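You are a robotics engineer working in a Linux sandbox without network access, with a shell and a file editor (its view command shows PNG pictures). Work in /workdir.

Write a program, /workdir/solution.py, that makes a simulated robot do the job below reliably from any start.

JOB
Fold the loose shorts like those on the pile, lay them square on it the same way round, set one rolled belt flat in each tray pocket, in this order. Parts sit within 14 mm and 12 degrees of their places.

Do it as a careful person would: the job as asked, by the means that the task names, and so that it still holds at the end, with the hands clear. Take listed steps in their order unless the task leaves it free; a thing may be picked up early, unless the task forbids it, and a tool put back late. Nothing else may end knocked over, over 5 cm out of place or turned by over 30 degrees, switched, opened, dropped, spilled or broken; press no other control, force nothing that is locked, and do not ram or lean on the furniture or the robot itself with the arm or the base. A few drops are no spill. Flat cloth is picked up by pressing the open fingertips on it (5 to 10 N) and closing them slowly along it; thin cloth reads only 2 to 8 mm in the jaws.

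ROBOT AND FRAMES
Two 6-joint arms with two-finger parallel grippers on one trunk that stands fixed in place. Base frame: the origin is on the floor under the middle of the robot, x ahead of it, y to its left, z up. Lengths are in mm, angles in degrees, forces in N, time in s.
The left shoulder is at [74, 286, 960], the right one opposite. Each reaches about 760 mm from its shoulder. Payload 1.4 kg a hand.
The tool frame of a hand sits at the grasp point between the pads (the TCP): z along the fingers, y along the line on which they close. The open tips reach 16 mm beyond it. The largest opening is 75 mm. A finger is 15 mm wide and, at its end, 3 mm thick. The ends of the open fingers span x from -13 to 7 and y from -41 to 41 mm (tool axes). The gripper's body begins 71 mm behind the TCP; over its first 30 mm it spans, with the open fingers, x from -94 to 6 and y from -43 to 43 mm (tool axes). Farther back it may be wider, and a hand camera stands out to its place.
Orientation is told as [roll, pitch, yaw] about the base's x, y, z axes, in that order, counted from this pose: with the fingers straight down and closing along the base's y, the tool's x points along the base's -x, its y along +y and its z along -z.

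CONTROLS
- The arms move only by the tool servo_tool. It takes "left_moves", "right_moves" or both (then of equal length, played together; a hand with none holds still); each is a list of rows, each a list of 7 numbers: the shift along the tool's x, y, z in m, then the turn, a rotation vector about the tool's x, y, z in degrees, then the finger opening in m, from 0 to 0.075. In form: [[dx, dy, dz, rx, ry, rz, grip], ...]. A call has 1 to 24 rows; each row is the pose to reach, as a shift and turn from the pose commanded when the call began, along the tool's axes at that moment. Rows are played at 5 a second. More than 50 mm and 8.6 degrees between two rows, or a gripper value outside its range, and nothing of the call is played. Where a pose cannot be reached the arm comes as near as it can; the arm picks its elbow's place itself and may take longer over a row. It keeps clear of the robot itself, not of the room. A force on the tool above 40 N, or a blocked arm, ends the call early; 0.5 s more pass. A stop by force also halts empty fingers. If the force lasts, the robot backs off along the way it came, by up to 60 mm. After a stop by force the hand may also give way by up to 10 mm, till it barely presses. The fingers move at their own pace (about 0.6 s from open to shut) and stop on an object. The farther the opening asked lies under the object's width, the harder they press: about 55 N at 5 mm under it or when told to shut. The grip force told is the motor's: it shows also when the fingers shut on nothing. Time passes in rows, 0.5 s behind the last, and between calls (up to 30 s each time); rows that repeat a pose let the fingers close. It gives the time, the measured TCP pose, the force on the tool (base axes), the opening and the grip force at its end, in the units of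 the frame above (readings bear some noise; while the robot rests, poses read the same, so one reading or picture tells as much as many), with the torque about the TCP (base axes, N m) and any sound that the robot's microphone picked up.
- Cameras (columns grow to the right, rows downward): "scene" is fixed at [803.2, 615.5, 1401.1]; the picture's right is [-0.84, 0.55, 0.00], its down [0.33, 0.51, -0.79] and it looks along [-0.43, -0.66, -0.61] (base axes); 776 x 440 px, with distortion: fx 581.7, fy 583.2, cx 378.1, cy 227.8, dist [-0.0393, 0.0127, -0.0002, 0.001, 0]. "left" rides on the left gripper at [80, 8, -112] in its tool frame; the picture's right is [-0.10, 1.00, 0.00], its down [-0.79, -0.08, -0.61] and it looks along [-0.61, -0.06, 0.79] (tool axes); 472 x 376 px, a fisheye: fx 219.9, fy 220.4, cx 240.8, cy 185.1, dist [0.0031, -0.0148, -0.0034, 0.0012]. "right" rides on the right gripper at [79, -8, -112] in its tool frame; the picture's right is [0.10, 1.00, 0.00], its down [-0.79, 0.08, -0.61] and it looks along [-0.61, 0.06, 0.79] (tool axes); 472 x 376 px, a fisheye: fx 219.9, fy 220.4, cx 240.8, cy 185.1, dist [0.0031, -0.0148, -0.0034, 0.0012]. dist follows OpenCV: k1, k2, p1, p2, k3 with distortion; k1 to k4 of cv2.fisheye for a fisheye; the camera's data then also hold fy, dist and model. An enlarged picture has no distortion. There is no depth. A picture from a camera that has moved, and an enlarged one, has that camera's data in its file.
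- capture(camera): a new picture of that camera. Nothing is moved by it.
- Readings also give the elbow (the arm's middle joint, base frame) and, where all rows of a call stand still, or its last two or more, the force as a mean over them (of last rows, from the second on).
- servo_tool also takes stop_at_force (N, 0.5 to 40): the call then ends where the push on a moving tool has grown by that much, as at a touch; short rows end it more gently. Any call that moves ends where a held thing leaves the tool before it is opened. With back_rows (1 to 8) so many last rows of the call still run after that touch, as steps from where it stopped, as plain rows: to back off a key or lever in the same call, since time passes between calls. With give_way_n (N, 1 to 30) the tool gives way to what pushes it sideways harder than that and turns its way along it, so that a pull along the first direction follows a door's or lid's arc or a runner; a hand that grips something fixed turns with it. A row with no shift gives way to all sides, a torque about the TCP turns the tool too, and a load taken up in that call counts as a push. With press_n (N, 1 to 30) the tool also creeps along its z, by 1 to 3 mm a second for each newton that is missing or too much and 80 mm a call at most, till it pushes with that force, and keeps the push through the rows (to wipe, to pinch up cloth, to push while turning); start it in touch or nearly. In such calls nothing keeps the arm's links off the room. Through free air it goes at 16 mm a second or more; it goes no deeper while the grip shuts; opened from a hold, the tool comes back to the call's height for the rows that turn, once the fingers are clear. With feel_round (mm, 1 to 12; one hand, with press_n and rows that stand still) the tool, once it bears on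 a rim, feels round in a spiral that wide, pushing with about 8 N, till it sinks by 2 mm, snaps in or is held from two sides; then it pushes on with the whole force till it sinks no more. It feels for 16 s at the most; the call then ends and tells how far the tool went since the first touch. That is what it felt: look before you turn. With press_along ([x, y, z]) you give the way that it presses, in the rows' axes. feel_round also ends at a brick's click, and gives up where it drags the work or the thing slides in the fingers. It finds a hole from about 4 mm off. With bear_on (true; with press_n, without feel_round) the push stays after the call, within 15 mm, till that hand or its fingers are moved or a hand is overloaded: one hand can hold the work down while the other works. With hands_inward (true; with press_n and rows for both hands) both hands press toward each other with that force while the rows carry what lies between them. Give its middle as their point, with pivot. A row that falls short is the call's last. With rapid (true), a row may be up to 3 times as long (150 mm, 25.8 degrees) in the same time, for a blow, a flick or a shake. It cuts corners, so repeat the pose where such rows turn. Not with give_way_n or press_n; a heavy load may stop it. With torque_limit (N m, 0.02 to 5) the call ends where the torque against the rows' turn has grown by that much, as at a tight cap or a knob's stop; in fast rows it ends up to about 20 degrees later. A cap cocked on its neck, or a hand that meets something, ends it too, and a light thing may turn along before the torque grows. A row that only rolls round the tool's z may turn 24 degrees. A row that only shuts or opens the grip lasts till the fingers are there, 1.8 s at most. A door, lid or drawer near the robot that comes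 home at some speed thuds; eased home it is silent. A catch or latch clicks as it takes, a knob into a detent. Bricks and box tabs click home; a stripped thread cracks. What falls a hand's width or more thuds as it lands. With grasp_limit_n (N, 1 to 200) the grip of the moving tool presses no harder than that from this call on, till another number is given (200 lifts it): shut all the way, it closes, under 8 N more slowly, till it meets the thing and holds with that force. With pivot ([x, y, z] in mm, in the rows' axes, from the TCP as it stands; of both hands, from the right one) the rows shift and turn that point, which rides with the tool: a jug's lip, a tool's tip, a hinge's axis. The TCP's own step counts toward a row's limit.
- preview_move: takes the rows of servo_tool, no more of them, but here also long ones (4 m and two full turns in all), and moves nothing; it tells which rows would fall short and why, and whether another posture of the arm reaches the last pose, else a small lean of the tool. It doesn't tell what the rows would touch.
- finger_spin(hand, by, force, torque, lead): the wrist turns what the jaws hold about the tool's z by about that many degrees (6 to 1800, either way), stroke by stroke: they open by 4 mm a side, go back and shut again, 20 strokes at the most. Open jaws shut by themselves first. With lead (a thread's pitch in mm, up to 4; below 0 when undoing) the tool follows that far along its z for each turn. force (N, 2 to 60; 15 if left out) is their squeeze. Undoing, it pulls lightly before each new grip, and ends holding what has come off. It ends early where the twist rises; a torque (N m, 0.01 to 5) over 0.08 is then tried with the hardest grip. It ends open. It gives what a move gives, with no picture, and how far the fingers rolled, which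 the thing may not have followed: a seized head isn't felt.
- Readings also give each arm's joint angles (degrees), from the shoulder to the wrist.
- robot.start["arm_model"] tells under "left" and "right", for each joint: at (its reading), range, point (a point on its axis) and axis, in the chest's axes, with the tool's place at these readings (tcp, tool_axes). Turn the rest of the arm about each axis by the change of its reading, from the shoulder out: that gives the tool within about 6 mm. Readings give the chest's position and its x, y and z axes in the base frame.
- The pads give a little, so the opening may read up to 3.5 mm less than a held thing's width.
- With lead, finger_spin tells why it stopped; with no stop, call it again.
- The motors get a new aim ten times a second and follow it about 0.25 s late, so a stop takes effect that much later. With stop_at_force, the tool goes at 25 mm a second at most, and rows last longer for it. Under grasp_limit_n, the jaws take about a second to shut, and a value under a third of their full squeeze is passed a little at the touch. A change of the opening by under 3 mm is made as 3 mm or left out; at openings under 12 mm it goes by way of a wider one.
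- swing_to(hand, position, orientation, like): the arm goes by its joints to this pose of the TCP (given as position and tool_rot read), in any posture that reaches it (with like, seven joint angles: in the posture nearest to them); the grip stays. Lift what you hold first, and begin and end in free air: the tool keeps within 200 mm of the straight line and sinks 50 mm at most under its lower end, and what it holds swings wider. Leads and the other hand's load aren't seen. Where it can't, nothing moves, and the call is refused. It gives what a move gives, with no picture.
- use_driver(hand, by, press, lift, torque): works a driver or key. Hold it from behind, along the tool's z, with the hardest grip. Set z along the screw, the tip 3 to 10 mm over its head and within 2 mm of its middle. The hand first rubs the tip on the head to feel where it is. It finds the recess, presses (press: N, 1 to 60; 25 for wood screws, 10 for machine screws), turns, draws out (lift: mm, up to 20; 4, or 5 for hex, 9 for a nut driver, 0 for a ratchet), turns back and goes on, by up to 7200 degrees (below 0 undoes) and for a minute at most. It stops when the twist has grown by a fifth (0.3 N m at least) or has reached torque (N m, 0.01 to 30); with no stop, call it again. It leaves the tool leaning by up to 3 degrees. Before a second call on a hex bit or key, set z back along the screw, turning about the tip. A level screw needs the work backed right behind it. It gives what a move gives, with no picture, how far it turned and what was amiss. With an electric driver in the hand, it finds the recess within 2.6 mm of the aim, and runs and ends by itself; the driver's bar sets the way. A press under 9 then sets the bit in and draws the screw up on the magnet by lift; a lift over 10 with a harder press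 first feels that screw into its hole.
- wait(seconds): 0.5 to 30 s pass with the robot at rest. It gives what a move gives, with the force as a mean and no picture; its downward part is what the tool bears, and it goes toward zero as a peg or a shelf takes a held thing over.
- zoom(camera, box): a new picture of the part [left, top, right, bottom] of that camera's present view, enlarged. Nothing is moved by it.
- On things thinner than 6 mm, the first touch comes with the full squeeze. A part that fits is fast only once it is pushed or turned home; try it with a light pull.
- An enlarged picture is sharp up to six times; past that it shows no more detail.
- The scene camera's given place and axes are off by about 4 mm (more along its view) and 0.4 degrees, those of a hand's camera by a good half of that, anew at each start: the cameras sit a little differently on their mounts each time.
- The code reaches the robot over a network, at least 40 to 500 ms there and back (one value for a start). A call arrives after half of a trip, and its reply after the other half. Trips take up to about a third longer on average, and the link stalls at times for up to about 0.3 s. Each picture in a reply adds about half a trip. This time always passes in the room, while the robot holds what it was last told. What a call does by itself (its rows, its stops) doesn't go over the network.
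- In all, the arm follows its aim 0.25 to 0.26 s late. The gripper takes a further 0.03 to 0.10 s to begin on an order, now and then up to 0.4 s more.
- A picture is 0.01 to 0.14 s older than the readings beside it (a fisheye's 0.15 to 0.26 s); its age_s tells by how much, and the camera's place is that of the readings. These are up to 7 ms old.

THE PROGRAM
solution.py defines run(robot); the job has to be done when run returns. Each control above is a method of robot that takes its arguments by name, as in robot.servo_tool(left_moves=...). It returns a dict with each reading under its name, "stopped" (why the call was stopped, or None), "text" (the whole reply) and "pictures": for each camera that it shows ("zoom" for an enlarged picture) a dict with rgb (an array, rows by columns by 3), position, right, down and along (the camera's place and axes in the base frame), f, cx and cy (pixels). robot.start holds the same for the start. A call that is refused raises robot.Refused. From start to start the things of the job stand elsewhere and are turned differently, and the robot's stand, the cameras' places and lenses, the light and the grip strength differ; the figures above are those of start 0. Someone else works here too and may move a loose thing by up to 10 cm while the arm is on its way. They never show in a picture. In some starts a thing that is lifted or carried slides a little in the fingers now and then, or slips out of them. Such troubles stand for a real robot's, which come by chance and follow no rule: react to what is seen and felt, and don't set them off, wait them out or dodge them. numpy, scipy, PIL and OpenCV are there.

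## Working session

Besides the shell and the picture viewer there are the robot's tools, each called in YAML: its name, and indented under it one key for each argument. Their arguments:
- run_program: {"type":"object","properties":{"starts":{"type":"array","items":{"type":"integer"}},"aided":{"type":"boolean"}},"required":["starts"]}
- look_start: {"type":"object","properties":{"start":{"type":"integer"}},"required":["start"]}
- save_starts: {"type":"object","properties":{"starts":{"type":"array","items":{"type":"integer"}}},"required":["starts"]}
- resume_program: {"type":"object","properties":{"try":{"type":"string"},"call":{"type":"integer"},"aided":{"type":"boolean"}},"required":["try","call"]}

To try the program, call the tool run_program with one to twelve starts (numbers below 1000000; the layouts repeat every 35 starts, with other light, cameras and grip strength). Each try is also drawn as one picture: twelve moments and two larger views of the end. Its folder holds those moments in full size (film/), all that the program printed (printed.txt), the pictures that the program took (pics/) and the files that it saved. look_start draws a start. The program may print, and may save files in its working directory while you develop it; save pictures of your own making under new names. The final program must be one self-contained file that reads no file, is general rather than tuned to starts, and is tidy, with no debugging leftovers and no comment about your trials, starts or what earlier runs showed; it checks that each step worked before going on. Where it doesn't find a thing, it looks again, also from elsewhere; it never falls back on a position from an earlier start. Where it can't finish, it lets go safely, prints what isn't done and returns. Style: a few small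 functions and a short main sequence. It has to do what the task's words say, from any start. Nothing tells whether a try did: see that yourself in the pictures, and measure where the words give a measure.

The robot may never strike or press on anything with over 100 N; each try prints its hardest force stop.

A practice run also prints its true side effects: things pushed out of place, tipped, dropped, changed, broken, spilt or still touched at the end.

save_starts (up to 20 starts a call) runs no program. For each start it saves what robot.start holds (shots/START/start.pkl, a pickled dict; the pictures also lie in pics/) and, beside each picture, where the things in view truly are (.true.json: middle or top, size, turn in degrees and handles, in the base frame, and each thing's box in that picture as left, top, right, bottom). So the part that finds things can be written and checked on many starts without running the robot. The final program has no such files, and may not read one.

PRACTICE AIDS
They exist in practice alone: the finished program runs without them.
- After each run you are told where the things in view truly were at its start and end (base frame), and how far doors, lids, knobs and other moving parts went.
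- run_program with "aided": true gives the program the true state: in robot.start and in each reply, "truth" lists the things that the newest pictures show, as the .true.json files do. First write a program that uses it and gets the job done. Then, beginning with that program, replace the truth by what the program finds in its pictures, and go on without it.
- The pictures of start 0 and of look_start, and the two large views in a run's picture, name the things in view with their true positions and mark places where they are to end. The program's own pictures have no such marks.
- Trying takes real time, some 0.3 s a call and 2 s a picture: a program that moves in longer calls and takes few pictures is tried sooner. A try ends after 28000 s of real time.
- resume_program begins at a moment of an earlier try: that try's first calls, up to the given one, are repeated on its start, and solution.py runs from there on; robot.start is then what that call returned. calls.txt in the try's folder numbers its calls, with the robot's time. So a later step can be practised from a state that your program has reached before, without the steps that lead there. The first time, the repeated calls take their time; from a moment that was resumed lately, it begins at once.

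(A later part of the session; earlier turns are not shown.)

```bash
cd /workdir && ls && cat x9.py && wc -l src/*.py dev.py solution.py
```

```text
__pycache__
an1.py
an2.py
an3.py
an4.py
an5.py
cam.py
coll.py
design.py
dev.py
e1.py
e10.py
e11.py
e12.py
e13.py
e14.py
e15.py
e16.py
e17.py
e18.py
e19.py
e2.py
e20.py
e21.py
e22.py
e23.py
e24.py
e25.py
e26.py
e27.py
e28.py
e29.py
e3.py
e30.py
e31.py
e32.py
e33.py
e34.py
e35.py
e36.py
e37.py
e38.py
e39.py
e4.py
e40.py
e5.py
e6.py
e7.py
e8.py
e9.py
kin.py
lay.py
lib0.py
lib1.py
mk.py
mk.sh
mkposes.py
mont.py
off.py
or.py
or2.py
ov.py
pics
pv.py
reach.py
runs
sh.sh
shots
solution.py
src
src_061
src_063
src_064
start0
sv.py
t1.py
t10.py
t11.py
t12.py
t13.py
t14.py
t15.py
t16.py
t17.py
t18.py
t19.py
t2.py
t20.py
t21.py
t22.py
t23.py
t24.py
t25.py
t26.py
t27.py
t28.py
t29.py
t3.py
t30.py
t31.py
t32.py
t33.py
t4.py
t5.py
t6.py
t7.py
t8.py
t9.py
tr.py
tv.py
v
vw.py
x1.py
x2.py
x3.py
x4.py
x5.py
x6.py
x7.py
x8.py
x9.py
for n in 'lie_of find_spine'.split(): traced(n)
for n in 'pinch scoop'.split(): traced(n,widths)
REF={}
def shorts_truth(*vs):
    for v in vs:
        for t in v.truth or []:
            if 'own_corners' in t: return t
def packet_turn(rig,world,expected):
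    g=rig.left.pose()[0]+10*rig.left.pose()[1][:,2];vs=[scene(rig,g+[90,-130,-40],520),rig.look(rig.left)]
    if rig.left.bearing(g)>15:
        p=at((400,np.clip(world.pile[1]-640,-130,170)),1130)
        rig.move({rig.right:(p,tool(heading_of(world.pile-p)-8,48))},hold=1);vs.append(rig.look(rig.right))
    t=shorts_truth(*vs);m=np.array(t['centre']);a=heading_of(m-g)
    REF.setdefault('a',a);a=wrap(a-REF['a'])
    print('turn',round(expected,1),round(a,1),'grip',g,'w',rig.left.width,'d',round(apart(m,g)));say(rig,'',rig.left)
    return a
def see(name,where):
    def f(rig,world):
        global SLANT
        SLANT=10*(world.pile[0]<430 or world.pile[1]<470)
        p,h=where(world);t=shorts_truth(scene(rig,p,600))
        if t: print(name,((np.array(t['own_corners']+[t['centre']])-t['neck'])@turn('z',h)).astype(int).tolist(),t['neck'],t['lies_open'],t['top_z'],'slant',SLANT)
    f.__name__=name;f.__code__=f.__code__.replace(co_name=name);return f
def ending(rig,world):
    rig.rest(rig.left);v=scene(rig,world.pile,480)
    for t in v.truth:
        if 'shorts' in t['name']: print({k:t[k] for k in t if k!='box'})
def run(robot): steps(robot,survey,find_cloth,clear_table,hang_up,draw_out,catch_corner,lay_out,see('flat',lambda w:(w.waist-[230,0,0],0)),take_spine,fold_along,see('half',lambda w:(w.half[0]-[180,180,0],18)),fold_across,see('folded',lambda w:(w.packet,0)),stack,ending,fill_tray)
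   388 src/a_core.py
   206 src/b_things.py
   370 src/c_parts.py
   335 src/d_cloth.py
   107 src/e_pile.py
    65 dev.py
  1509 solution.py
  2980 total
```

```bash
cd /workdir && cat src/a_core.py
```

```text
"""Fold the shorts, lay them on the pile, then set one belt in each tray pocket.

Lengths are in mm, angles in degrees and forces in N, all in the base frame.
"""
from itertools import product

import cv2
import numpy as np
from scipy.interpolate import CubicSpline
from scipy.optimize import least_squares, linear_sum_assignment
from scipy.spatial.transform import Rotation

TABLE = 740.0
UP = np.array([0.0, 0.0, 1.0])
DOWN = np.diag([-1.0, 1.0, -1.0])
TIP = 16.0  # from the TCP to the fingertips


class Trouble(Exception):
    """A step that could not be done."""


# ---------------------------------------------------------------- geometry

def turn(axis, angle):
    return Rotation.from_euler(axis, angle, degrees=True).as_matrix()


def spin(vector):
    return Rotation.from_rotvec(vector, degrees=True).as_matrix()


def twist(matrix):
    return Rotation.from_matrix(matrix).as_rotvec(degrees=True)


def frame(position, rotation):
    return np.vstack([np.c_[rotation, position], [0, 0, 0, 1]])


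def way(heading):
    """The level unit vector of a heading."""
    return np.array([np.cos(np.radians(heading)), np.sin(np.radians(heading)), 0.0])


def heading_of(vector):
    return np.degrees(np.arctan2(vector[1], vector[0]))


def wrap(angle, period=360):
    return (angle + period / 2) % period - period / 2


def at(point, z=TABLE):
    return np.array([point[0], point[1], z], float)


def apart(a, b):
    return np.hypot(a[0] - b[0], a[1] - b[1])


def tool(heading, tilt, roll=0):
    """Fingers down, then tilted forward along the heading and rolled."""
    return turn('z', heading) @ turn('y', -tilt) @ DOWN @ turn('z', roll)


def tips_at(point, rotation):
    """The pose that puts the lowest edge of the shut fingertips at the point."""
    return point - TIP * rotation[:, 2] + 3 * abs(rotation[2, 0]) * UP, rotation


# ---------------------------------------------------------------- arms

class Arm:
    """Kinematics of one arm, with the errors of its readings."""
    STIFFNESS = np.radians([80, 80, 80, 10, 10, 10])  # N m per degree
    MARGINS = np.array([[3, 3, 25, 4, 8, 3], [-3, -3, -6, -4, -8, -3]]).T

    def __init__(self, model, chest):
        used = [i for i, (low, high) in enumerate(model['range']) if high > low]
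        self.used, self.zero = used, np.array(model['at'])[used]
        self.limits = np.array(model['range'])[used] + self.MARGINS
        self.points = np.array(model['point'])[used] + chest
        self.axes = np.array(model['axis'])[used]
        self.axes /= np.linalg.norm(self.axes, axis=1)[:, None]
        self.screws = np.zeros((6, 4, 4))
        self.screws[:, :3, :3] = np.cross(np.eye(3), self.axes[:, None])
        self.screws[:, :3, 3] = np.cross(self.points, self.axes)
        self.tool = frame(np.add(model['tcp'], chest), spin(twist(np.transpose(model['tool_axes']))))
        self.base = self.points[0]
        self.errors = np.zeros(15)  # joint offsets, joint sag per N m, shift of the whole arm

    def forward(self, q):
        """Tool frame, joint axes and points on them, for one or many postures."""
        a = np.radians(q - self.zero)[..., None, None]
        links = np.eye(4) + np.sin(a) * self.screws + (1 - np.cos(a)) * (self.screws @ self.screws)
        for i in range(1, 6):
            links[..., i, :, :] = links[..., i - 1, :, :] @ links[..., i, :, :]
        axes = (links[..., :3, :3] @ self.axes[..., None])[..., 0]
        points = (links[..., :3, :3] @ self.points[..., None])[..., 0] + links[..., :3, 3]
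        return links[..., 5, :, :] @ self.tool, axes, points

    def weight_torques(self, q):
        pose, axes, points = self.forward(q)
        joints = np.moveaxis(points, -2, 0)
        masses = [(2, (joints[1] + joints[2]) / 2, 1.3), (3, (joints[2] + joints[3]) / 2, 1.0),
                  (4, joints[4], 0.45), (6, (pose @ [6, 0, -110, 1])[..., :3], 0.86)]
        return sum((np.arange(6) < carriers) * -9.81e-3 * kg
                   * np.cross(axes, middle[..., None, :] - points)[..., 2]
                   for carriers, middle, kg in masses)

    def play(self, q):
        """How far the joints truly lie from their readings."""
        return self.errors[:6] + self.errors[6:12] * self.weight_torques(q)

    def correction(self, q):
        """The transform from poses as read to true poses."""
        change = self.forward(q + self.play(q))[0] @ np.linalg.inv(self.forward(q)[0])
        return frame(self.errors[12:], np.eye(3)) @ change

    def solve(self, position, rotation, q):
        """True joint angles at the position, turned as near to the rotation as the limits allow."""
        low, high = (self.limits + self.play(q)[:, None]).T
        q, position = np.clip(q, low, high), position - self.errors[12:]
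        for _ in range(60):
            pose, axes, points = self.forward(q)
            miss = np.r_[position - pose[:3, 3], 25 * np.radians(twist(rotation @ pose[:3, :3].T))]
            jacobian = np.r_[np.cross(axes, pose[:3, 3] - points).T, 25 * axes.T]
            free = np.ones(6, bool)
            for _ in range(3):
                part = jacobian * free
                step = np.degrees(np.linalg.solve(part.T @ part + 20 * np.eye(6), part.T @ miss))
                free &= ~((q <= low) & (step < 0) | (q >= high) & (step > 0))
            q, before = np.clip(q + step / max(1, abs(step).max() / 10), low, high), q
            if abs(q - before).max() < 0.05:
                break
        return q

    def command(self, q, push):
        """The pose to order so that the arm stands at q and pushes down with that force."""
        pose, axes, points = self.forward(q)
        lever = (pose @ [0, 0, TIP, 1])[:3] - points
        bend = -push * np.cross(axes, lever)[:, 2] / 1000 / self.STIFFNESS
        return self.forward(q - self.play(q) + bend)[0]

    def bearing(self, point):
        return heading_of(point[:2] - self.base[:2])

    def radius(self, point):
        return apart(point, self.base)

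    def posture(self, position, rotation):
        facing = self.bearing(position) * self.axes[0, 2]
        return self.solve(position, rotation, np.array([facing, 30, 70, 40, 90, 0]))

    def shortfall(self, position, rotation):
        """How far a pose is out of reach, in mm plus degrees."""
        pose = self.forward(self.posture(position, rotation))[0]
        return (np.linalg.norm(pose[:3, 3] + self.errors[12:] - position)
                + np.linalg.norm(twist(rotation @ pose[:3, :3].T)))

    def tilt_for(self, point, least=10):
        """The outward tilt of the fingers that reaches a point on the table."""
        return max(least, np.interp(self.radius(point), [330, 450, 510, 570, 630, 690, 730, 750], [-20, 0, 12, 25, 38, 52, 62, 74]))


class Hand(Arm):
    """An arm with what it has been told."""

    def __init__(self, name, start):
        super().__init__(start['arm_model'][name], np.array(start['chest position']))
        self.name, self.side = name, 1 if name == 'left' else -1
        self.trim, self.load, self.grip = np.zeros(3), 0.0, 75.0
        self.read(start)
        self.restart()

    def read(self, reply):
        self.q = np.array(reply[self.name + '_joint angles'])[self.used]
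        rotation = turn('xyz', reply[self.name + '_tool_rot']) @ DOWN
        self.reading = frame(reply[self.name + '_position'], rotation)
        self.width = reply[self.name + '_gripper_width']

    def pose(self):
        pose = self.correction(self.q) @ self.reading
        return pose[:3, 3], pose[:3, :3]

    def restart(self):
        """Plan on from where the hand stands."""
        self.goal, self.push, self.trim = self.pose(), 0.0, np.zeros(3)
        self.ordered = self.forward(self.q)[0]

    def rows(self, path):
        """servo_tool rows for a list of (position, rotation, opening, push)."""
        q, start, rows = self.q, self.ordered, []
        for position, rotation, grip, push in path:
            q = self.solve(position + self.trim, rotation, q)
            step = np.linalg.inv(self.ordered) @ self.command(q, push)
            shift, roll = step[:3, 3], twist(step[:3, :3])
            share = 1 / max(1, np.linalg.norm(shift) / 49.5, np.linalg.norm(roll) / 8.5)
            self.ordered = self.ordered @ frame(shift * share, spin(roll * share))
            row = np.linalg.inv(start) @ self.ordered
            rows.append([*(row[:3, 3] / 1000).tolist(), *twist(row[:3, :3]).tolist(), float(grip) / 1000])
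            self.goal, self.grip, self.push = (position, rotation), grip, push
        return rows


def between(a, b, share):
    """A path point part of the way from a to b."""
    rotation = a[1] @ spin(twist(a[1].T @ b[1]) * share)
    return (a[0] + (b[0] - a[0]) * share, rotation, *(np.add(a[2:], np.subtract(b[2:], a[2:]) * share)))


def waypoints(hand, targets, push):
    """Targets are (position, rotation[, opening]); None keeps the value before."""
    points = [(*hand.goal, hand.grip, hand.push)]
    for target in targets if isinstance(targets, list) else [targets]:
        given = (*target, None)[:3]
        points.append((*(old if new is None else np.asarray(new, float)
                         for old, new in zip(points[-1], given)), push - hand.load))
    return points


class Rig:
    """The robot: two hands and three cameras."""

    def __init__(self, robot):
        self.robot = robot
        self.left, self.right = self.hands = Hand('left', robot.start), Hand('right', robot.start)
        self.mounts = {name: np.zeros(6) for name in ('left', 'right', 'scene')}
        self.scores, self.wood = np.zeros(48), {}

    def call(self, control, **arguments):
        reply = getattr(self.robot, control)(**arguments)
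        for hand in self.hands:
            if hand.name + '_position' in reply:
                hand.read(reply)
        return reply

    def move(self, targets, step=44, rows=1, hold=0, push=0, load=None):
        """Take each hand through its targets, in step. Tells whether all rows were played."""
        for hand in targets:
            hand.load = hand.load if load is None else load
        points = [waypoints(hand, targets[hand], push) for hand in targets]
        path = []
        for start, end in zip(zip(*points), list(zip(*points))[1:]):
            count = max(max(np.linalg.norm(b[0] - a[0]) / step, np.linalg.norm(twist(a[1].T @ b[1])) / 7.8)
                        for a, b in zip(start, end))
            count = max(rows, int(np.ceil(count)))
            path += [[between(a, b, (i + 1) / count) for a, b in zip(start, end)] for i in range(count)]
        path += path[-1:] * hold
        for first in range(0, len(path), 24):
            part = zip(targets, zip(*path[first:first + 24]))
            reply = self.call('servo_tool', **{hand.name + '_moves': hand.rows(own) for hand, own in part})
            if reply['stopped'] or any('out of reach' in key for key in reply):
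                for hand in targets:
                    hand.restart()
                return False
        return True

    def settle(self, *hands, within=2.0):
        """Order away what the soft joints leave between the hands and their goals."""
        for _ in range(3):
            misses = [hand.goal[0] - hand.pose()[0] for hand in hands]
            if np.linalg.norm(misses, axis=1).max() < within:
                return
            for hand, miss in zip(hands, misses):
                hand.trim = np.clip(hand.trim + 0.8 * miss, -40, 40)
            self.move({hand: (None, None) for hand in hands}, rows=2)

    def swing(self, hand, q):
        """Go to true joint angles by the joints, which also renews the ordered pose."""
        pose = hand.command(q, 0)
        like = np.zeros(7)
        like[hand.used] = q
        angles = Rotation.from_matrix(pose[:3, :3] @ DOWN).as_euler('xyz', degrees=True)
        try:
            reply = self.call('swing_to', hand=hand.name, position=pose[:3, 3].tolist(),
                              orientation=angles.tolist(), like=like.tolist())
        except self.robot.Refused:
            return False
        hand.restart()
        if not reply['stopped']:
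            goal = hand.forward(q)[0]
            hand.ordered, hand.goal = pose, (goal[:3, 3] + hand.errors[12:], goal[:3, :3])
        return not reply['stopped']

    def rest(self, *hands):
        """Lift the hands and swing them aside, out of each other's way."""
        rises = {hand: (at(hand.goal[0], max(hand.goal[0][2], 930)), None) for hand in hands}
        self.move(rises, load=0)
        for hand in hands:
            heading = 45 if hand is self.left else -25
            pose = at(hand.base + 330 * way(heading), 1080), tool(heading, 25)
            if not self.swing(hand, hand.posture(*pose)):
                self.move({hand: pose})

    def look(self, hand=None, box=None):
        """A picture from a hand's camera, or from the scene camera; enlarged if a box is given."""
        name = hand.name if hand else 'scene'
        for _ in range(6):
            before = np.array([each.q for each in self.hands])
            self.call('wait', seconds=0.5)
            if abs(before - [each.q for each in self.hands]).max() < 1:
                break
        reply = self.call('zoom', camera=name, box=box) if box else self.call('capture', camera=name)
        view = View(self, hand, reply['pictures']['zoom' if box else name])
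        if name not in self.wood:
            self.wood[name] = view.wood_colour()
        return view


# ---------------------------------------------------------------- pictures

class View:
    """A picture with its camera's corrected place."""

    def __init__(self, rig, hand, picture):
        self.rig, self.hand, self.name = rig, hand, hand.name if hand else 'scene'
        self.rgb, self.dist = picture['rgb'], picture.get('dist')
        self.fisheye = picture.get('model') == 'fisheye'
        self.focus = np.array([picture['f'], picture.get('fy', picture['f'])])
        self.centre = np.array([picture['cx'], picture['cy']])
        self.told = frame(picture['position'], np.transpose([picture[key] for key in ('right', 'down', 'along')]))
        self.q, self.opening = (hand.q, hand.width) if hand else (None, None)
        self.correct()

    def correct(self):
        mount = self.rig.mounts[self.name]
        pose = self.told @ frame(mount[3:], spin(mount[:3]))
        if self.hand:
            pose = self.hand.correction(self.q) @ pose
        self.eye, self.axes = pose[:3, 3], pose[:3, :3]

    def bend(self, radius):
        """The lens's radial factor."""
        k = np.zeros(4) if self.dist is None else self.dist
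        terms = k if self.fisheye else k[:2]
        return 1 + sum(term * radius ** (2 * i + 2) for i, term in enumerate(terms))

    def pixels(self, points):
        local = (np.asarray(points, float) - self.eye) @ self.axes
        side = np.hypot(local[..., 0], local[..., 1]) + 1e-9
        radius = np.arctan2(side, local[..., 2])
        radius = np.minimum(radius, 1.4) if self.fisheye else np.tan(np.minimum(radius, 1.1))
        return local[..., :2] * (radius * self.bend(radius) / side)[..., None] * self.focus + self.centre

    def rays(self, pixels):
        flat = (np.asarray(pixels, float) - self.centre) / self.focus
        radius = seen = np.hypot(flat[..., 0], flat[..., 1]) + 1e-9
        for _ in range(6):
            radius = seen / self.bend(radius)
        angle = radius if self.fisheye else np.arctan(radius)
        local = np.concatenate([flat * (np.sin(angle) / seen)[..., None], np.cos(angle)[..., None]], -1)
        return local @ self.axes.T

    def on_plane(self, pixels, z=TABLE):
        rays = self.rays(pixels)
        return self.eye + rays * ((z - self.eye[2]) / np.minimum(rays[..., 2:], -0.05))

    def clear(self, pixels):
        """Which pixels lie in the picture and beside the camera's own gripper."""
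        u, v = pixels[..., 0], pixels[..., 1]
        height, width = self.rgb.shape[:2]
        inside = (u > 2) & (v > 2) & (u < width - 3) & (v < height - 3)
        if not self.fisheye:
            return inside
        across = abs(u - self.centre[0] + 3 - self.hand.side * 0.1 * (v - 160))
        gap = 0.8 * self.opening
        finger = (v > 142) & (across < gap + np.minimum(16 + 0.8 * (v - 148), 118 - 0.6 * gap))
        opening = (v < 255) & (across < gap - 18)
        return inside & (np.hypot(u - self.centre[0], v - self.centre[1]) < 228) & (~finger | opening)

    def logs(self):
        return np.log(cv2.GaussianBlur(self.rgb.astype(np.float32), (0, 0), 0.6) + 4)

    def wood_colour(self):
        """The colour of the bare table: the brighter part of what is seen in front of the robot."""
        x, y = np.meshgrid(np.arange(330, 800, 8.0), np.arange(-300, 600, 8.0))
        pixels = self.pixels(np.dstack([x, y, 0 * x + TABLE]))
        u, v = pixels[self.clear(pixels)].astype(int).T
        colours = self.logs()[v, u]
        light = colours.mean(1)
        return np.median(colours[light > np.percentile(light, 85) - 0.25], axis=0)

    def colours(self):
        """Lightness, redness and yellowness, each as a log ratio to the bare table."""
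        red, green, blue = np.moveaxis(self.logs() - self.rig.wood[self.name], 2, 0)
        return (red + green + blue) / 3, red - green, green - blue
```

```bash
cd /workdir && cat src/d_cloth.py src/e_pile.py
```

```text
# ---------------------------------------------------------------- cloth in pictures

SIGHT = np.array([-0.61, 0.0, 0.79])  # where a hand's camera looks, in the tool frame
WAIST = 364  # between the hands when they hold the waist's corners
PILE_TOP = TABLE + 32


def overlook(rig, hand, point, distance):
    """A picture of a point from as nearly straight above as the arm gets."""
    for tilt in range(0, 75, 5):
        rotation = tool(hand.bearing(point), tilt, 105 * hand.side)
        ray = spin(28 * np.cross(UP, rotation @ SIGHT) / np.hypot(*(rotation @ SIGHT)[:2])) @ rotation @ SIGHT
        pose = point - distance * ray - rotation @ CAMERA, rotation
        if hand.shortfall(*pose) < 3 and hand.posture(*pose)[2] > 42:
            break
    rig.move({hand: (at(hand.goal[0], max(hand.goal[0][2], 930)), None, 0)})
    rig.swing(hand, hand.posture(*pose))
    rig.move({hand: pose})
    return rig.look(hand)


def pieces(mask):
    """Outlines of the pieces of cloth in a mask, from right to left."""
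    count, labels = cv2.connectedComponents(opened(mask, 20).astype(np.uint8))
    gaps = np.array([BENCH.clearance(labels != i) for i in range(1, count)])
    masks = [mask & (gap == gaps.min(0)) & (gap < 60) for gap in gaps]
    found = [BENCH.points(outline) for own in masks for outline in outlines(own, 5000)]
    return sorted(found, key=lambda outline: outline[:, 1].mean())


def middle_of(outline):
    moments = cv2.moments(outline.astype(np.float32))
    return at(np.array([moments['m10'], moments['m01']]) / moments['m00'])


def corner(outline, heading):
    """The point of an outline that lies farthest along a heading."""
    return at(outline[(outline @ way(heading)[:2]).argmax()])


def rim(outline, point, heading):
    """Where the line from a point along a heading leaves the outline."""
    along, across = ((outline - point[:2]) @ turn('z', heading)[:2, :2]).T
    return at(point) + along[abs(across) < abs(across).min() + 5].max() * way(heading)


def crotch_of(outline):
    """The bottom of the outline's deepest notch."""
    cells = BENCH.cells(outline)
    notches = cv2.convexityDefects(cells, cv2.convexHull(cells, returnPoints=False))[:, 0]
    return at(outline[notches[notches[:, 3].argmax(), 2]])


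def gap_at(outline, point, heading):
    """Middle and width of the gap between the legs at the point."""
    along, across = ((outline - point[:2]) @ turn('z', heading)[:2, :2]).T
    near = across[abs(along) < 4]
    left, right = near[near > 0].min(initial=100), near[near < 0].max(initial=-100)
    return at(point) + (left + right) / 2 * way(heading + 90), left - right


def outline_in(world, views, middle, z):
    """The outline of the cloth that the views show about the middle."""
    mask = (vote(views, z, is_cloth) > 0.5) & (~world.pile_area | (apart(middle, world.pile) < 100))
    found = [BENCH.points(outline) for outline in outlines(mask, 1500)]
    if not found:
        raise Trouble('the shorts were lost from sight')
    return min(found, key=lambda outline: apart(middle_of(outline), middle))


def sight_shorts(rig, world, middle, z=TABLE + 4):
    """The outline of the shorts lying about the middle, seen from both hands."""
    rig.move({hand: (at((350, middle[1] + 190 * hand.side), 1010), tool(0, 5), 0) for hand in rig.hands}, hold=1)
    return outline_in(world, [rig.look(hand) for hand in rig.hands], middle, z)


def find_loose_corner(rig, world):
    """The other corner of the waist, and the heading from there to the corner that the left hand holds."""
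    held = rig.left.pose()[0]
    rig.move({rig.right: (at(held + [-280, -220, 0], 1000), tool(0, 5), 0)}, hold=1)
    outline = outline_in(world, [rig.look(rig.right)], held - [300, 0, 0], TABLE + 5)
    tip = corner(outline[np.linalg.norm(outline - held[:2], axis=1) < 385], -115)
    return tip, heading_of(held - tip)


def find_cloth(rig, world):
    """Find the heap and, to its left, the pile."""
    rig.rest(*rig.hands)
    views = [rig.look()] + [peek(rig, rig.left, at((470, y)), 330) for y in (150, 480, 800)]
    found = pieces(vote(views, TABLE + 20, is_cloth) > 0.6)
    if len(found) < 2:
        raise Trouble('the shorts and the pile were not both found')
    world.heap, world.pile = middle_of(found[0]), middle_of(found[-1])
    world.pile_area = BENCH.clearance(~BENCH.fill(found[-1])) < 8


def peeping_corner(outline):
    """The tip of a flat corner that peeps out beside a flap on a heap's far side, and its seam's heading; or None."""
    cells, middle, corners = BENCH.cells(outline), middle_of(outline), []
    for *ends, bottom, depth in cv2.convexityDefects(cells, cv2.convexHull(cells, returnPoints=False))[:, 0]:
        flap, tip = sorted(outline[ends], key=lambda end: end[1])
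        if depth * BENCH.cell / 256 > 9 and abs(heading_of(tip - middle[:2])) < 55 and apart(tip, outline[bottom]) < 30:
            corners.append((apart(tip, outline[bottom]), at(tip), (heading_of(flap - tip) + 196) % 360))
    return min(corners, key=lambda found: found[0])[1:] if corners else None


def find_tab(rig, world):
    """The corner of the waist that shows in the heap, and the heading of its side seam."""
    rig.rest(rig.left)
    tabs = []
    for offset in ((100, 20, 0), (120, 45, 0), (120, -10, 0), (80, 40, 0), (140, 20, 0)):
        view = overlook(rig, rig.left, world.heap + offset, 300)
        tab = peeping_corner(outline_in(world, [view], world.heap, TABLE + 3))
        for other in tabs if tab else []:
            if apart(tab[0], other[0]) < 5:
                return (tab[0] + other[0]) / 2, (tab[1] + other[1]) / 2
        tabs += [tab] if tab else []
    raise Trouble('no corner of the waist shows')


# ---------------------------------------------------------------- handling cloth

def holds(hand):
    return 1 < hand.width < 15


def shut(rig, targets, **how):
    """Shut the fingers; cloth that shifts between them may end the first call early."""
    return rig.move(targets, **how) or rig.move(targets, **how)


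def pinch(rig, hand, point, rotation, opening):
    """Press the open fingertips on flat cloth and shut them slowly. Tells whether they hold it."""
    position, _ = tips_at(at(point, TABLE + 1), rotation)
    rig.move({hand: (position + 150 * UP, rotation, opening)}, load=0)
    if lower(rig, hand, (position, rotation)) and rig.move({hand: (position - 4 * UP, None)}, rows=7, push=7):
        shut(rig, {hand: (None, None, 0)}, rows=7, hold=2, push=7)
    rig.move({hand: (position + 15 * UP, None)}, rows=4)
    hand.trim = np.zeros(3)
    return holds(hand)


def reaching(hand, point, heading):
    """The most upright tool, closing across the heading, that reaches a point on the table."""
    rotations = [tool(heading, tilt) for tilt in range(20, 48, 3)]
    beyond = point + 8 * way(hand.bearing(point))
    return next((rotation for rotation in rotations if hand.shortfall(*tips_at(beyond, rotation)) < 1), rotations[-1])


def leaning(hand, point, heading, least):
    """The pose at the point with jaws that close across the heading, leaned outward as far as the reach needs."""
    outward = way(hand.bearing(point))
    poses = [tips_at(point, spin(np.cross(outward, UP) * lean) @ tool(heading, 0)) for lean in range(least, 86, 5)]
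    return next((pose for pose in poses if hand.shortfall(pose[0] + 12 * outward, pose[1]) < 1), poses[-1])


def lean_on(heading, side, bank, tilt):
    """Jaws that close across the heading, banked toward its left (side 1) or right and tilted along it."""
    return turn('z', heading) @ turn('x', side * bank) @ tool(0, tilt)


def scoop(rig, edges, opening, depth, push=1):
    """Slide each hand's lower finger under an edge, given as (point, rotation), and grip all layers."""
    def poses(inside, height, width):
        targets = {}
        for hand, (point, rotation) in edges.items():
            down = -np.sign(rotation[2, 1]) * rotation[:, 1]
            inward = -at(down, 0) / np.hypot(*down[:2])
            tip = TIP * rotation[:, 2] + (width / 2 + 2) * down - 4 * abs(rotation[2, 0]) * UP
            targets[hand] = at(point, TABLE + height) + inside * inward - tip, rotation, width
        return targets

    ready = rig.move(poses(-22, 90, opening), load=0) and rig.move(poses(-22, 25, opening), hold=1)
    if ready:
        rig.settle(*edges)
    if (ready and rig.move(poses(-22, 0, opening), rows=5, hold=1, push=push)
            and rig.move(poses(depth, 0, opening), rows=8, hold=1, push=push)):
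        shut(rig, poses(depth, 2, 0), rows=4, hold=2, push=1)
    rig.move(poses(depth - 10, 20, 0), rows=3)
    for hand in edges:
        hand.trim = np.zeros(3)
    return all(2.4 < hand.width < 20 for hand in edges)


# ---------------------------------------------------------------- spreading and folding

def hang_up(rig, world):
    """The left hand lifts the shorts by a corner of the waist, so that they fall open."""
    left = rig.left
    tip, seam = find_tab(rig, world)
    point = tip + 10 * way(seam) + 7 * way(seam + 90)
    if not pinch(rig, left, point, tool(seam - 90, left.tilt_for(point, 16) + 4), 36):
        raise Trouble('no tab')
    y = np.clip(world.waist[1] + 100, 90, 170)
    rig.move({left: (at(tip, 850), tool(seam - 90, 40))}, step=25, load=1)
    rig.move({left: [((520, (tip[1] + y) / 2, 1100), tool(-15, 70, -45)), ((450, y, 1420), tool(-15, 105, -50))]},
             hold=2, load=3.5)
    if not holds(left):
        raise Trouble('slipped')


def draw_out(rig, world):
    """The left hand draws the hanging shorts forward along the table, the waist's edge on their right."""
    left, y = rig.left, np.clip(world.waist[1] + 100, 90, 170)
    end = np.array([700, y, 775])
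    rig.move({left: [((330, y, 1290), tool(-15, 85, -55)), ((330, y, 1130), tool(-15, 55, -60))]}, step=30, load=2.5)
    rig.move({left: [((520, y, 880), tool(-15, 40, -60)), (end, tool(-15, left.tilt_for(end), -60))]}, step=30, load=0.5)


def catch_corner(rig, world):
    """The right hand pinches the other corner of the waist."""
    right = rig.right
    tip, edge = find_loose_corner(rig, world)
    point = tip + 9 * way(edge) + 10 * way(edge + 95)
    if not pinch(rig, right, point, tool(edge, right.tilt_for(point, 26) + 4), 36):
        raise Trouble('no corner')


def lay_out(rig, world):
    """Both hands lift the shorts by the waist, draw them forward over the table's edge and let go."""
    far, y = world.waist[:2]

    def poses(hand, stations):
        path = []
        for x, z, tilt in stations:
            point = np.array([x, y + hand.side * WAIST / 2, z])
            heading = np.clip(hand.bearing(point), -45, 55)
            path.append((point, tool(heading, max(tilt, hand.tilt_for(point) - 3), max(-90, heading - 90))))
        return path

    back = [(430, 1000, 45), (300, 1225, 62), (215, 1215, 60)]
    forth = [(215, 1180, 57), (far - 260, 990, 35), (far - 30, 790, 35), (far, 762, 35)]
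    rig.move({hand: poses(hand, back) for hand in rig.hands}, step=30, hold=3, load=1.8)
    rig.move({hand: poses(hand, forth) for hand in rig.hands}, step=30, hold=1, load=0)
    held = all(map(holds, rig.hands))
    rig.move({hand: (None, None, 25) for hand in rig.hands}, hold=1)
    rig.move({hand: (hand.goal[0] + [5, -4 * hand.side, 90], None) for hand in rig.hands})
    return held


def find_spine(rig, world):
    """Where to pinch the waist's middle and the two inseams, a little right of the line between them."""
    outline = sight_shorts(rig, world, world.waist - [230, 0, 0])
    crotch, hips = crotch_of(outline), world.waist - [70, 0, 0]
    middle = (rim(outline, hips, 90) + rim(outline, hips, -90)) / 2
    heading = heading_of(middle - crotch)
    gaps = [gap_at(outline, crotch - s * way(heading), heading) for s in range(30, 125, 5)]
    gap = [gaps[0][0], *(point for point, width in gaps if width < 58 and point[0] > max(world.edge + 25, 290))][-1]
    heading = heading_of(middle - gap)
    rig.rest(rig.right)
    top = rim(outline_in(world, [overlook(rig, rig.left, hips, 300)], hips, TABLE + 4), middle, heading)
    rig.rest(rig.left)
    return top - 24 * way(heading) - 9 * way(heading + 90), gap, heading


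def take_spine(rig, world):
    """The right hand draws the legs together and pinches both inseams; the left one pinches the waist's middle."""
    left, right = rig.hands
    top, gap, heading = find_spine(rig, world)
    rotation = reaching(right, gap, heading)
    pinch(rig, right, gap, rotation, 75)
    for _ in range(3):
        rig.move({right: (None, None, 30)}, hold=1)
        if pinch(rig, right, gap - 7 * way(heading + 90), rotation, 72) and right.width > 2.5:
            break
    else:
        raise Trouble('the inseams could not be pinched')
    rig.move({right: leaning(right, at(gap, TABLE + 22), heading, 50)})
    if not pinch(rig, left, top, reaching(left, top, heading), 65):
        raise Trouble('the waist could not be pinched')
    world.spine = top, gap


def fold_along(rig, world):
    """Lift the shorts by their middle line, so that the halves hang together, and draw them onto the table."""
    span, heading = apart(*world.spine) - 4, 18
    end = at((max(600, world.edge + 340), world.waist[1] + 205))

    def ends(top_short, top_z, gap_short, gap_z):
        return (at(end + top_short * way(heading - 100), top_z),
                at(end - span * way(heading) + gap_short * way(heading - 90), gap_z))

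    def paths(stations):
        lines = [(top, (gap - top) * span / np.linalg.norm(gap - top)) for top, gap in stations]
        return {rig.left: [leaning(rig.left, top, heading_of(-line), 25) for top, line in lines],
                rig.right: [leaning(rig.right, top + line, heading_of(-line), 45) for top, line in lines]}

    up = [[at(point, 830) for point in world.spine], ends(250, 960, 290, 980), ends(305, 1020, 385, 1070)]
    down = [ends(300, 960, 375, 1025), ends(280, 920, 320, 965), ends(135, 800, 140, 810),
            ends(70, 768, 70, 770), ends(0, 758, 0, 758)]
    up, down = paths(up), paths(down)
    rig.move(up, step=30, hold=4, load=1.8)
    rig.move(down, step=25, hold=1, load=0)
    held = all(map(holds, rig.hands))
    rig.move({hand: (None, None, 25) for hand in rig.hands}, hold=1)
    rig.move({hand: (hand.goal[0] + [0, 20 * hand.side, 165 + 35 * hand.side], None) for hand in rig.hands})
    world.half = end, heading
    if not held:
        raise Trouble('the shorts slipped out of the fingers')


SLANT = 0


def fold_across(rig, world):
    """Both hands lift the halved shorts by their middle and lay them down again, the waist on top."""
    top, heading = world.half
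    station = top - 110 * way(heading + 90) - 226 * way(heading)
    rig.rest(rig.right)
    outline = sight_shorts(rig, world, station, TABLE + 6)
    edges = {hand: (rim(outline, station, heading + 90 * hand.side), lean_on(heading - yaw, -hand.side, 57, 0))
             for hand, yaw in zip(rig.hands, (0, 12))}
    if not scoop(rig, edges, 45, 18):
        raise Trouble('the halved shorts could not be taken up')
    half = apart(*(hand.goal[0] for hand in rig.hands)) / 2 - 2
    end = at((372, min(world.waist[1] + 70, 90)), 0)

    def poses(hand, stations):
        path = []
        for s, out, z, slope, bank, yaw, tilt in stations:
            rolled = turn('x', slope * SLANT)
            path.append((end + s * way(-SLANT) + z * UP + rolled @ [0, (half + out) * hand.side, 0],
                         rolled @ lean_on(hand.side * yaw, -hand.side, bank, tilt)))
        return path

    up = [(100, 0, 900, 0.5, 65, 15, 0), (230, 0, 1020, 1, 75, 30, 0), (290, 0, 1030, 1, 80, 35, 0)]
    down = [(280, 0, 990, 1, 80, 35, 0), (230, 0, 950, 1, 75, 25, 0), (75, 0, 800, 0.3, 60, 5, 15),
            (35, 0, 775, 0, 55, 0, 20), (0, 0, 770, 0, 55, 0, 20)]
    away = [(-5, 53, 795, 0, 55, 0, 20), (-5, 73, 850, 0, 55, 0, 20), (-5, 73, 930, 0, 30, 0, 10)]
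    rig.move({hand: (hand.goal[0] + 110 * UP, None) for hand in rig.hands}, step=30, load=1)
    rig.move({hand: poses(hand, up) for hand in rig.hands}, step=30, hold=3, load=1.8)
    rig.move({hand: poses(hand, down) for hand in rig.hands}, step=25, hold=1, load=0)
    rig.move({hand: (None, None, 20) for hand in rig.hands}, hold=1)
    rig.move({hand: poses(hand, away) for hand in rig.hands})
    world.packet = at(end + [110, -15, 0])
# ---------------------------------------------------------------- onto the pile

TRAIL = 220  # from the held corner to the point of a towed packet that never slides sideways


def lie_of(outline):
    """Middle, heading and size of folded shorts that have their folds toward the robot and on the left."""
    middle, heading = middle_of(outline), 0
    for side in (90, 180, 90, 180):
        slants = []
        for side in (heading + 90, heading + 180):
            first, last = (rim(outline, middle + s * way(side + 90), side) for s in (-85, 85))
            slants.append(wrap(heading_of(last - first) - side - 90))
        heading += np.mean(slants)
    axes = turn('z', heading)[:2, :2]
    low, high = (outline @ axes).min(0), (outline @ axes).max(0)
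    return at(axes @ (low + high) / 2), heading, high - low


def folded_outline(rig, world, middle, z):
    """The outline of folded shorts, seen from above by the left hand."""
    sideways = way(rig.left.bearing(middle) + 90)
    views = [overlook(rig, rig.left, at(middle + s * sideways, z), 350) for s in (-80, 80)]
    return outline_in(world, views, middle, z)


def trail(path, heading):
    """The headings that a towed packet takes along the path of its held corner."""
    headings = [heading]
    for step in np.diff(path, axis=0):
        share = np.degrees(np.hypot(*step) / TRAIL)
        middle = headings[-1] + share / 2 * np.sin(np.radians(heading_of(step) - headings[-1]))
        headings.append(headings[-1] + share * np.sin(np.radians(heading_of(step) - middle)))
    return np.array(headings)


def plan_tow(hand, start, heading, goal, final):
    """A path for the held corner, with the headings, that brings the packet to the goal at the final heading."""
    shares = np.linspace(0, 1, 25)

    def path(knots):
        return CubicSpline(shares[::6], [start[:2], *knots.reshape(4, 2)])(shares)

    def misses(knots):
        points = path(knots)
        headings, steps = trail(points, heading), np.diff(points, axis=0).T
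        steering, lengths = wrap(heading_of(steps) - headings[:-1]), np.hypot(*steps)
        middle_miss = points[-1] - goal[:2] - 180 * (way(headings[-1]) - way(final))[:2]
        return np.r_[middle_miss, 3 * (headings[-1] - final), (0.01 + 0.03 * shares[1:] ** 2) * steering,
                     0.5 * np.maximum(abs(steering) - 60, 0), 0.03 * lengths, 0.2 * np.diff(lengths),
                     2 * np.maximum(np.hypot(*(points - hand.base[:2]).T) - 756, 0)]

    lead = apart(start, goal) / 3 * way(final)[:2]
    guess = [start[:2] + (goal - start)[:2] * s - 4 * s * (1 - s) * lead for s in (0.25, 0.5, 0.75, 1)]
    points = path(least_squares(misses, np.ravel(guess), max_nfev=60).x)
    return points, trail(points, heading)


def leaned(hand, point, rotation):
    """The pose with the fingertips at the point, leaned outward as far as the reach needs."""
    outward = way(hand.bearing(point))
    lean = np.degrees(np.arctan2(rotation[:, 2] @ outward, -rotation[2, 2]))
    rotation = spin(np.cross(outward, UP) * max(0, hand.tilt_for(point, -90) - lean)) @ rotation
    return point - 10 * rotation[:, 2], rotation


def packet_turn(rig, world, expected):
    return expected


def stack(rig, world):
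    """The left hand tows the folded shorts onto the pile by their near left corner."""
    hand = rig.left
    rig.rest(rig.right)
    place, facing, _ = lie_of(folded_outline(rig, world, world.pile, PILE_TOP - 8))
    outline = folded_outline(rig, world, world.packet, TABLE + 14)
    middle, heading, size = lie_of(outline)
    for inset in range(35, 90, 5):
        edge = rim(outline, middle + (size[1] / 2 - inset) * way(heading + 90), heading + 180)
        goal = place + turn('z', facing - heading) @ (edge + 12 * way(heading) - middle)
        if hand.radius(goal) < 740:
            break
    rotation = lean_on(heading + 78, -1, 30, 5)
    rig.swing(hand, hand.posture(at(edge, 930), rotation))
    if not scoop(rig, {hand: (edge, rotation)}, 75, 6, push=0):
        raise Trouble('the folded shorts could not be taken up')
    pull = heading + heading_of((-119, 150 - inset))
    point, turned = edge + 12 * way(heading), 0
    packet_turn(rig, world, 0)
    for rest in (430, 280, 160, 60, 0):
        points, headings = plan_tow(hand, point, pull + turned, goal, pull + facing - heading)
        left = np.r_[np.cumsum(np.hypot(*np.diff(points, axis=0).T)[::-1])[::-1], 0]
        leg = [i for i in range(1, len(points)) if left[i] >= rest]
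        if leg:
            leg = leg[::-int(np.ceil(24 / left[-2]))][::-1]
            path = [leaned(hand, at(points[i], np.interp(left[i], [0, 80], [PILE_TOP + 22, PILE_TOP + 36])),
                           turn('z', headings[i] - pull) @ rotation) for i in leg]
            rig.move({hand: path}, step=45, hold=1, load=0.7)
            rig.settle(hand, within=4 if rest else 2)
            point, turned = points[leg[-1]], packet_turn(rig, world, headings[leg[-1]] - pull)
    rig.move({hand: (hand.goal[0] - 8 * UP, None)}, load=0)
    rig.move({hand: (None, None, 45)}, rows=2, hold=1)
    clear = hand.goal[0] - 50 * hand.goal[1][:, 2] - 20 * way(facing)
    rig.move({hand: [(clear, None), (clear + 80 * UP, None)]})
    hand.trim = np.zeros(3)
    rig.rest(rig.right)
    return lie_of(folded_outline(rig, world, world.pile, PILE_TOP))
```

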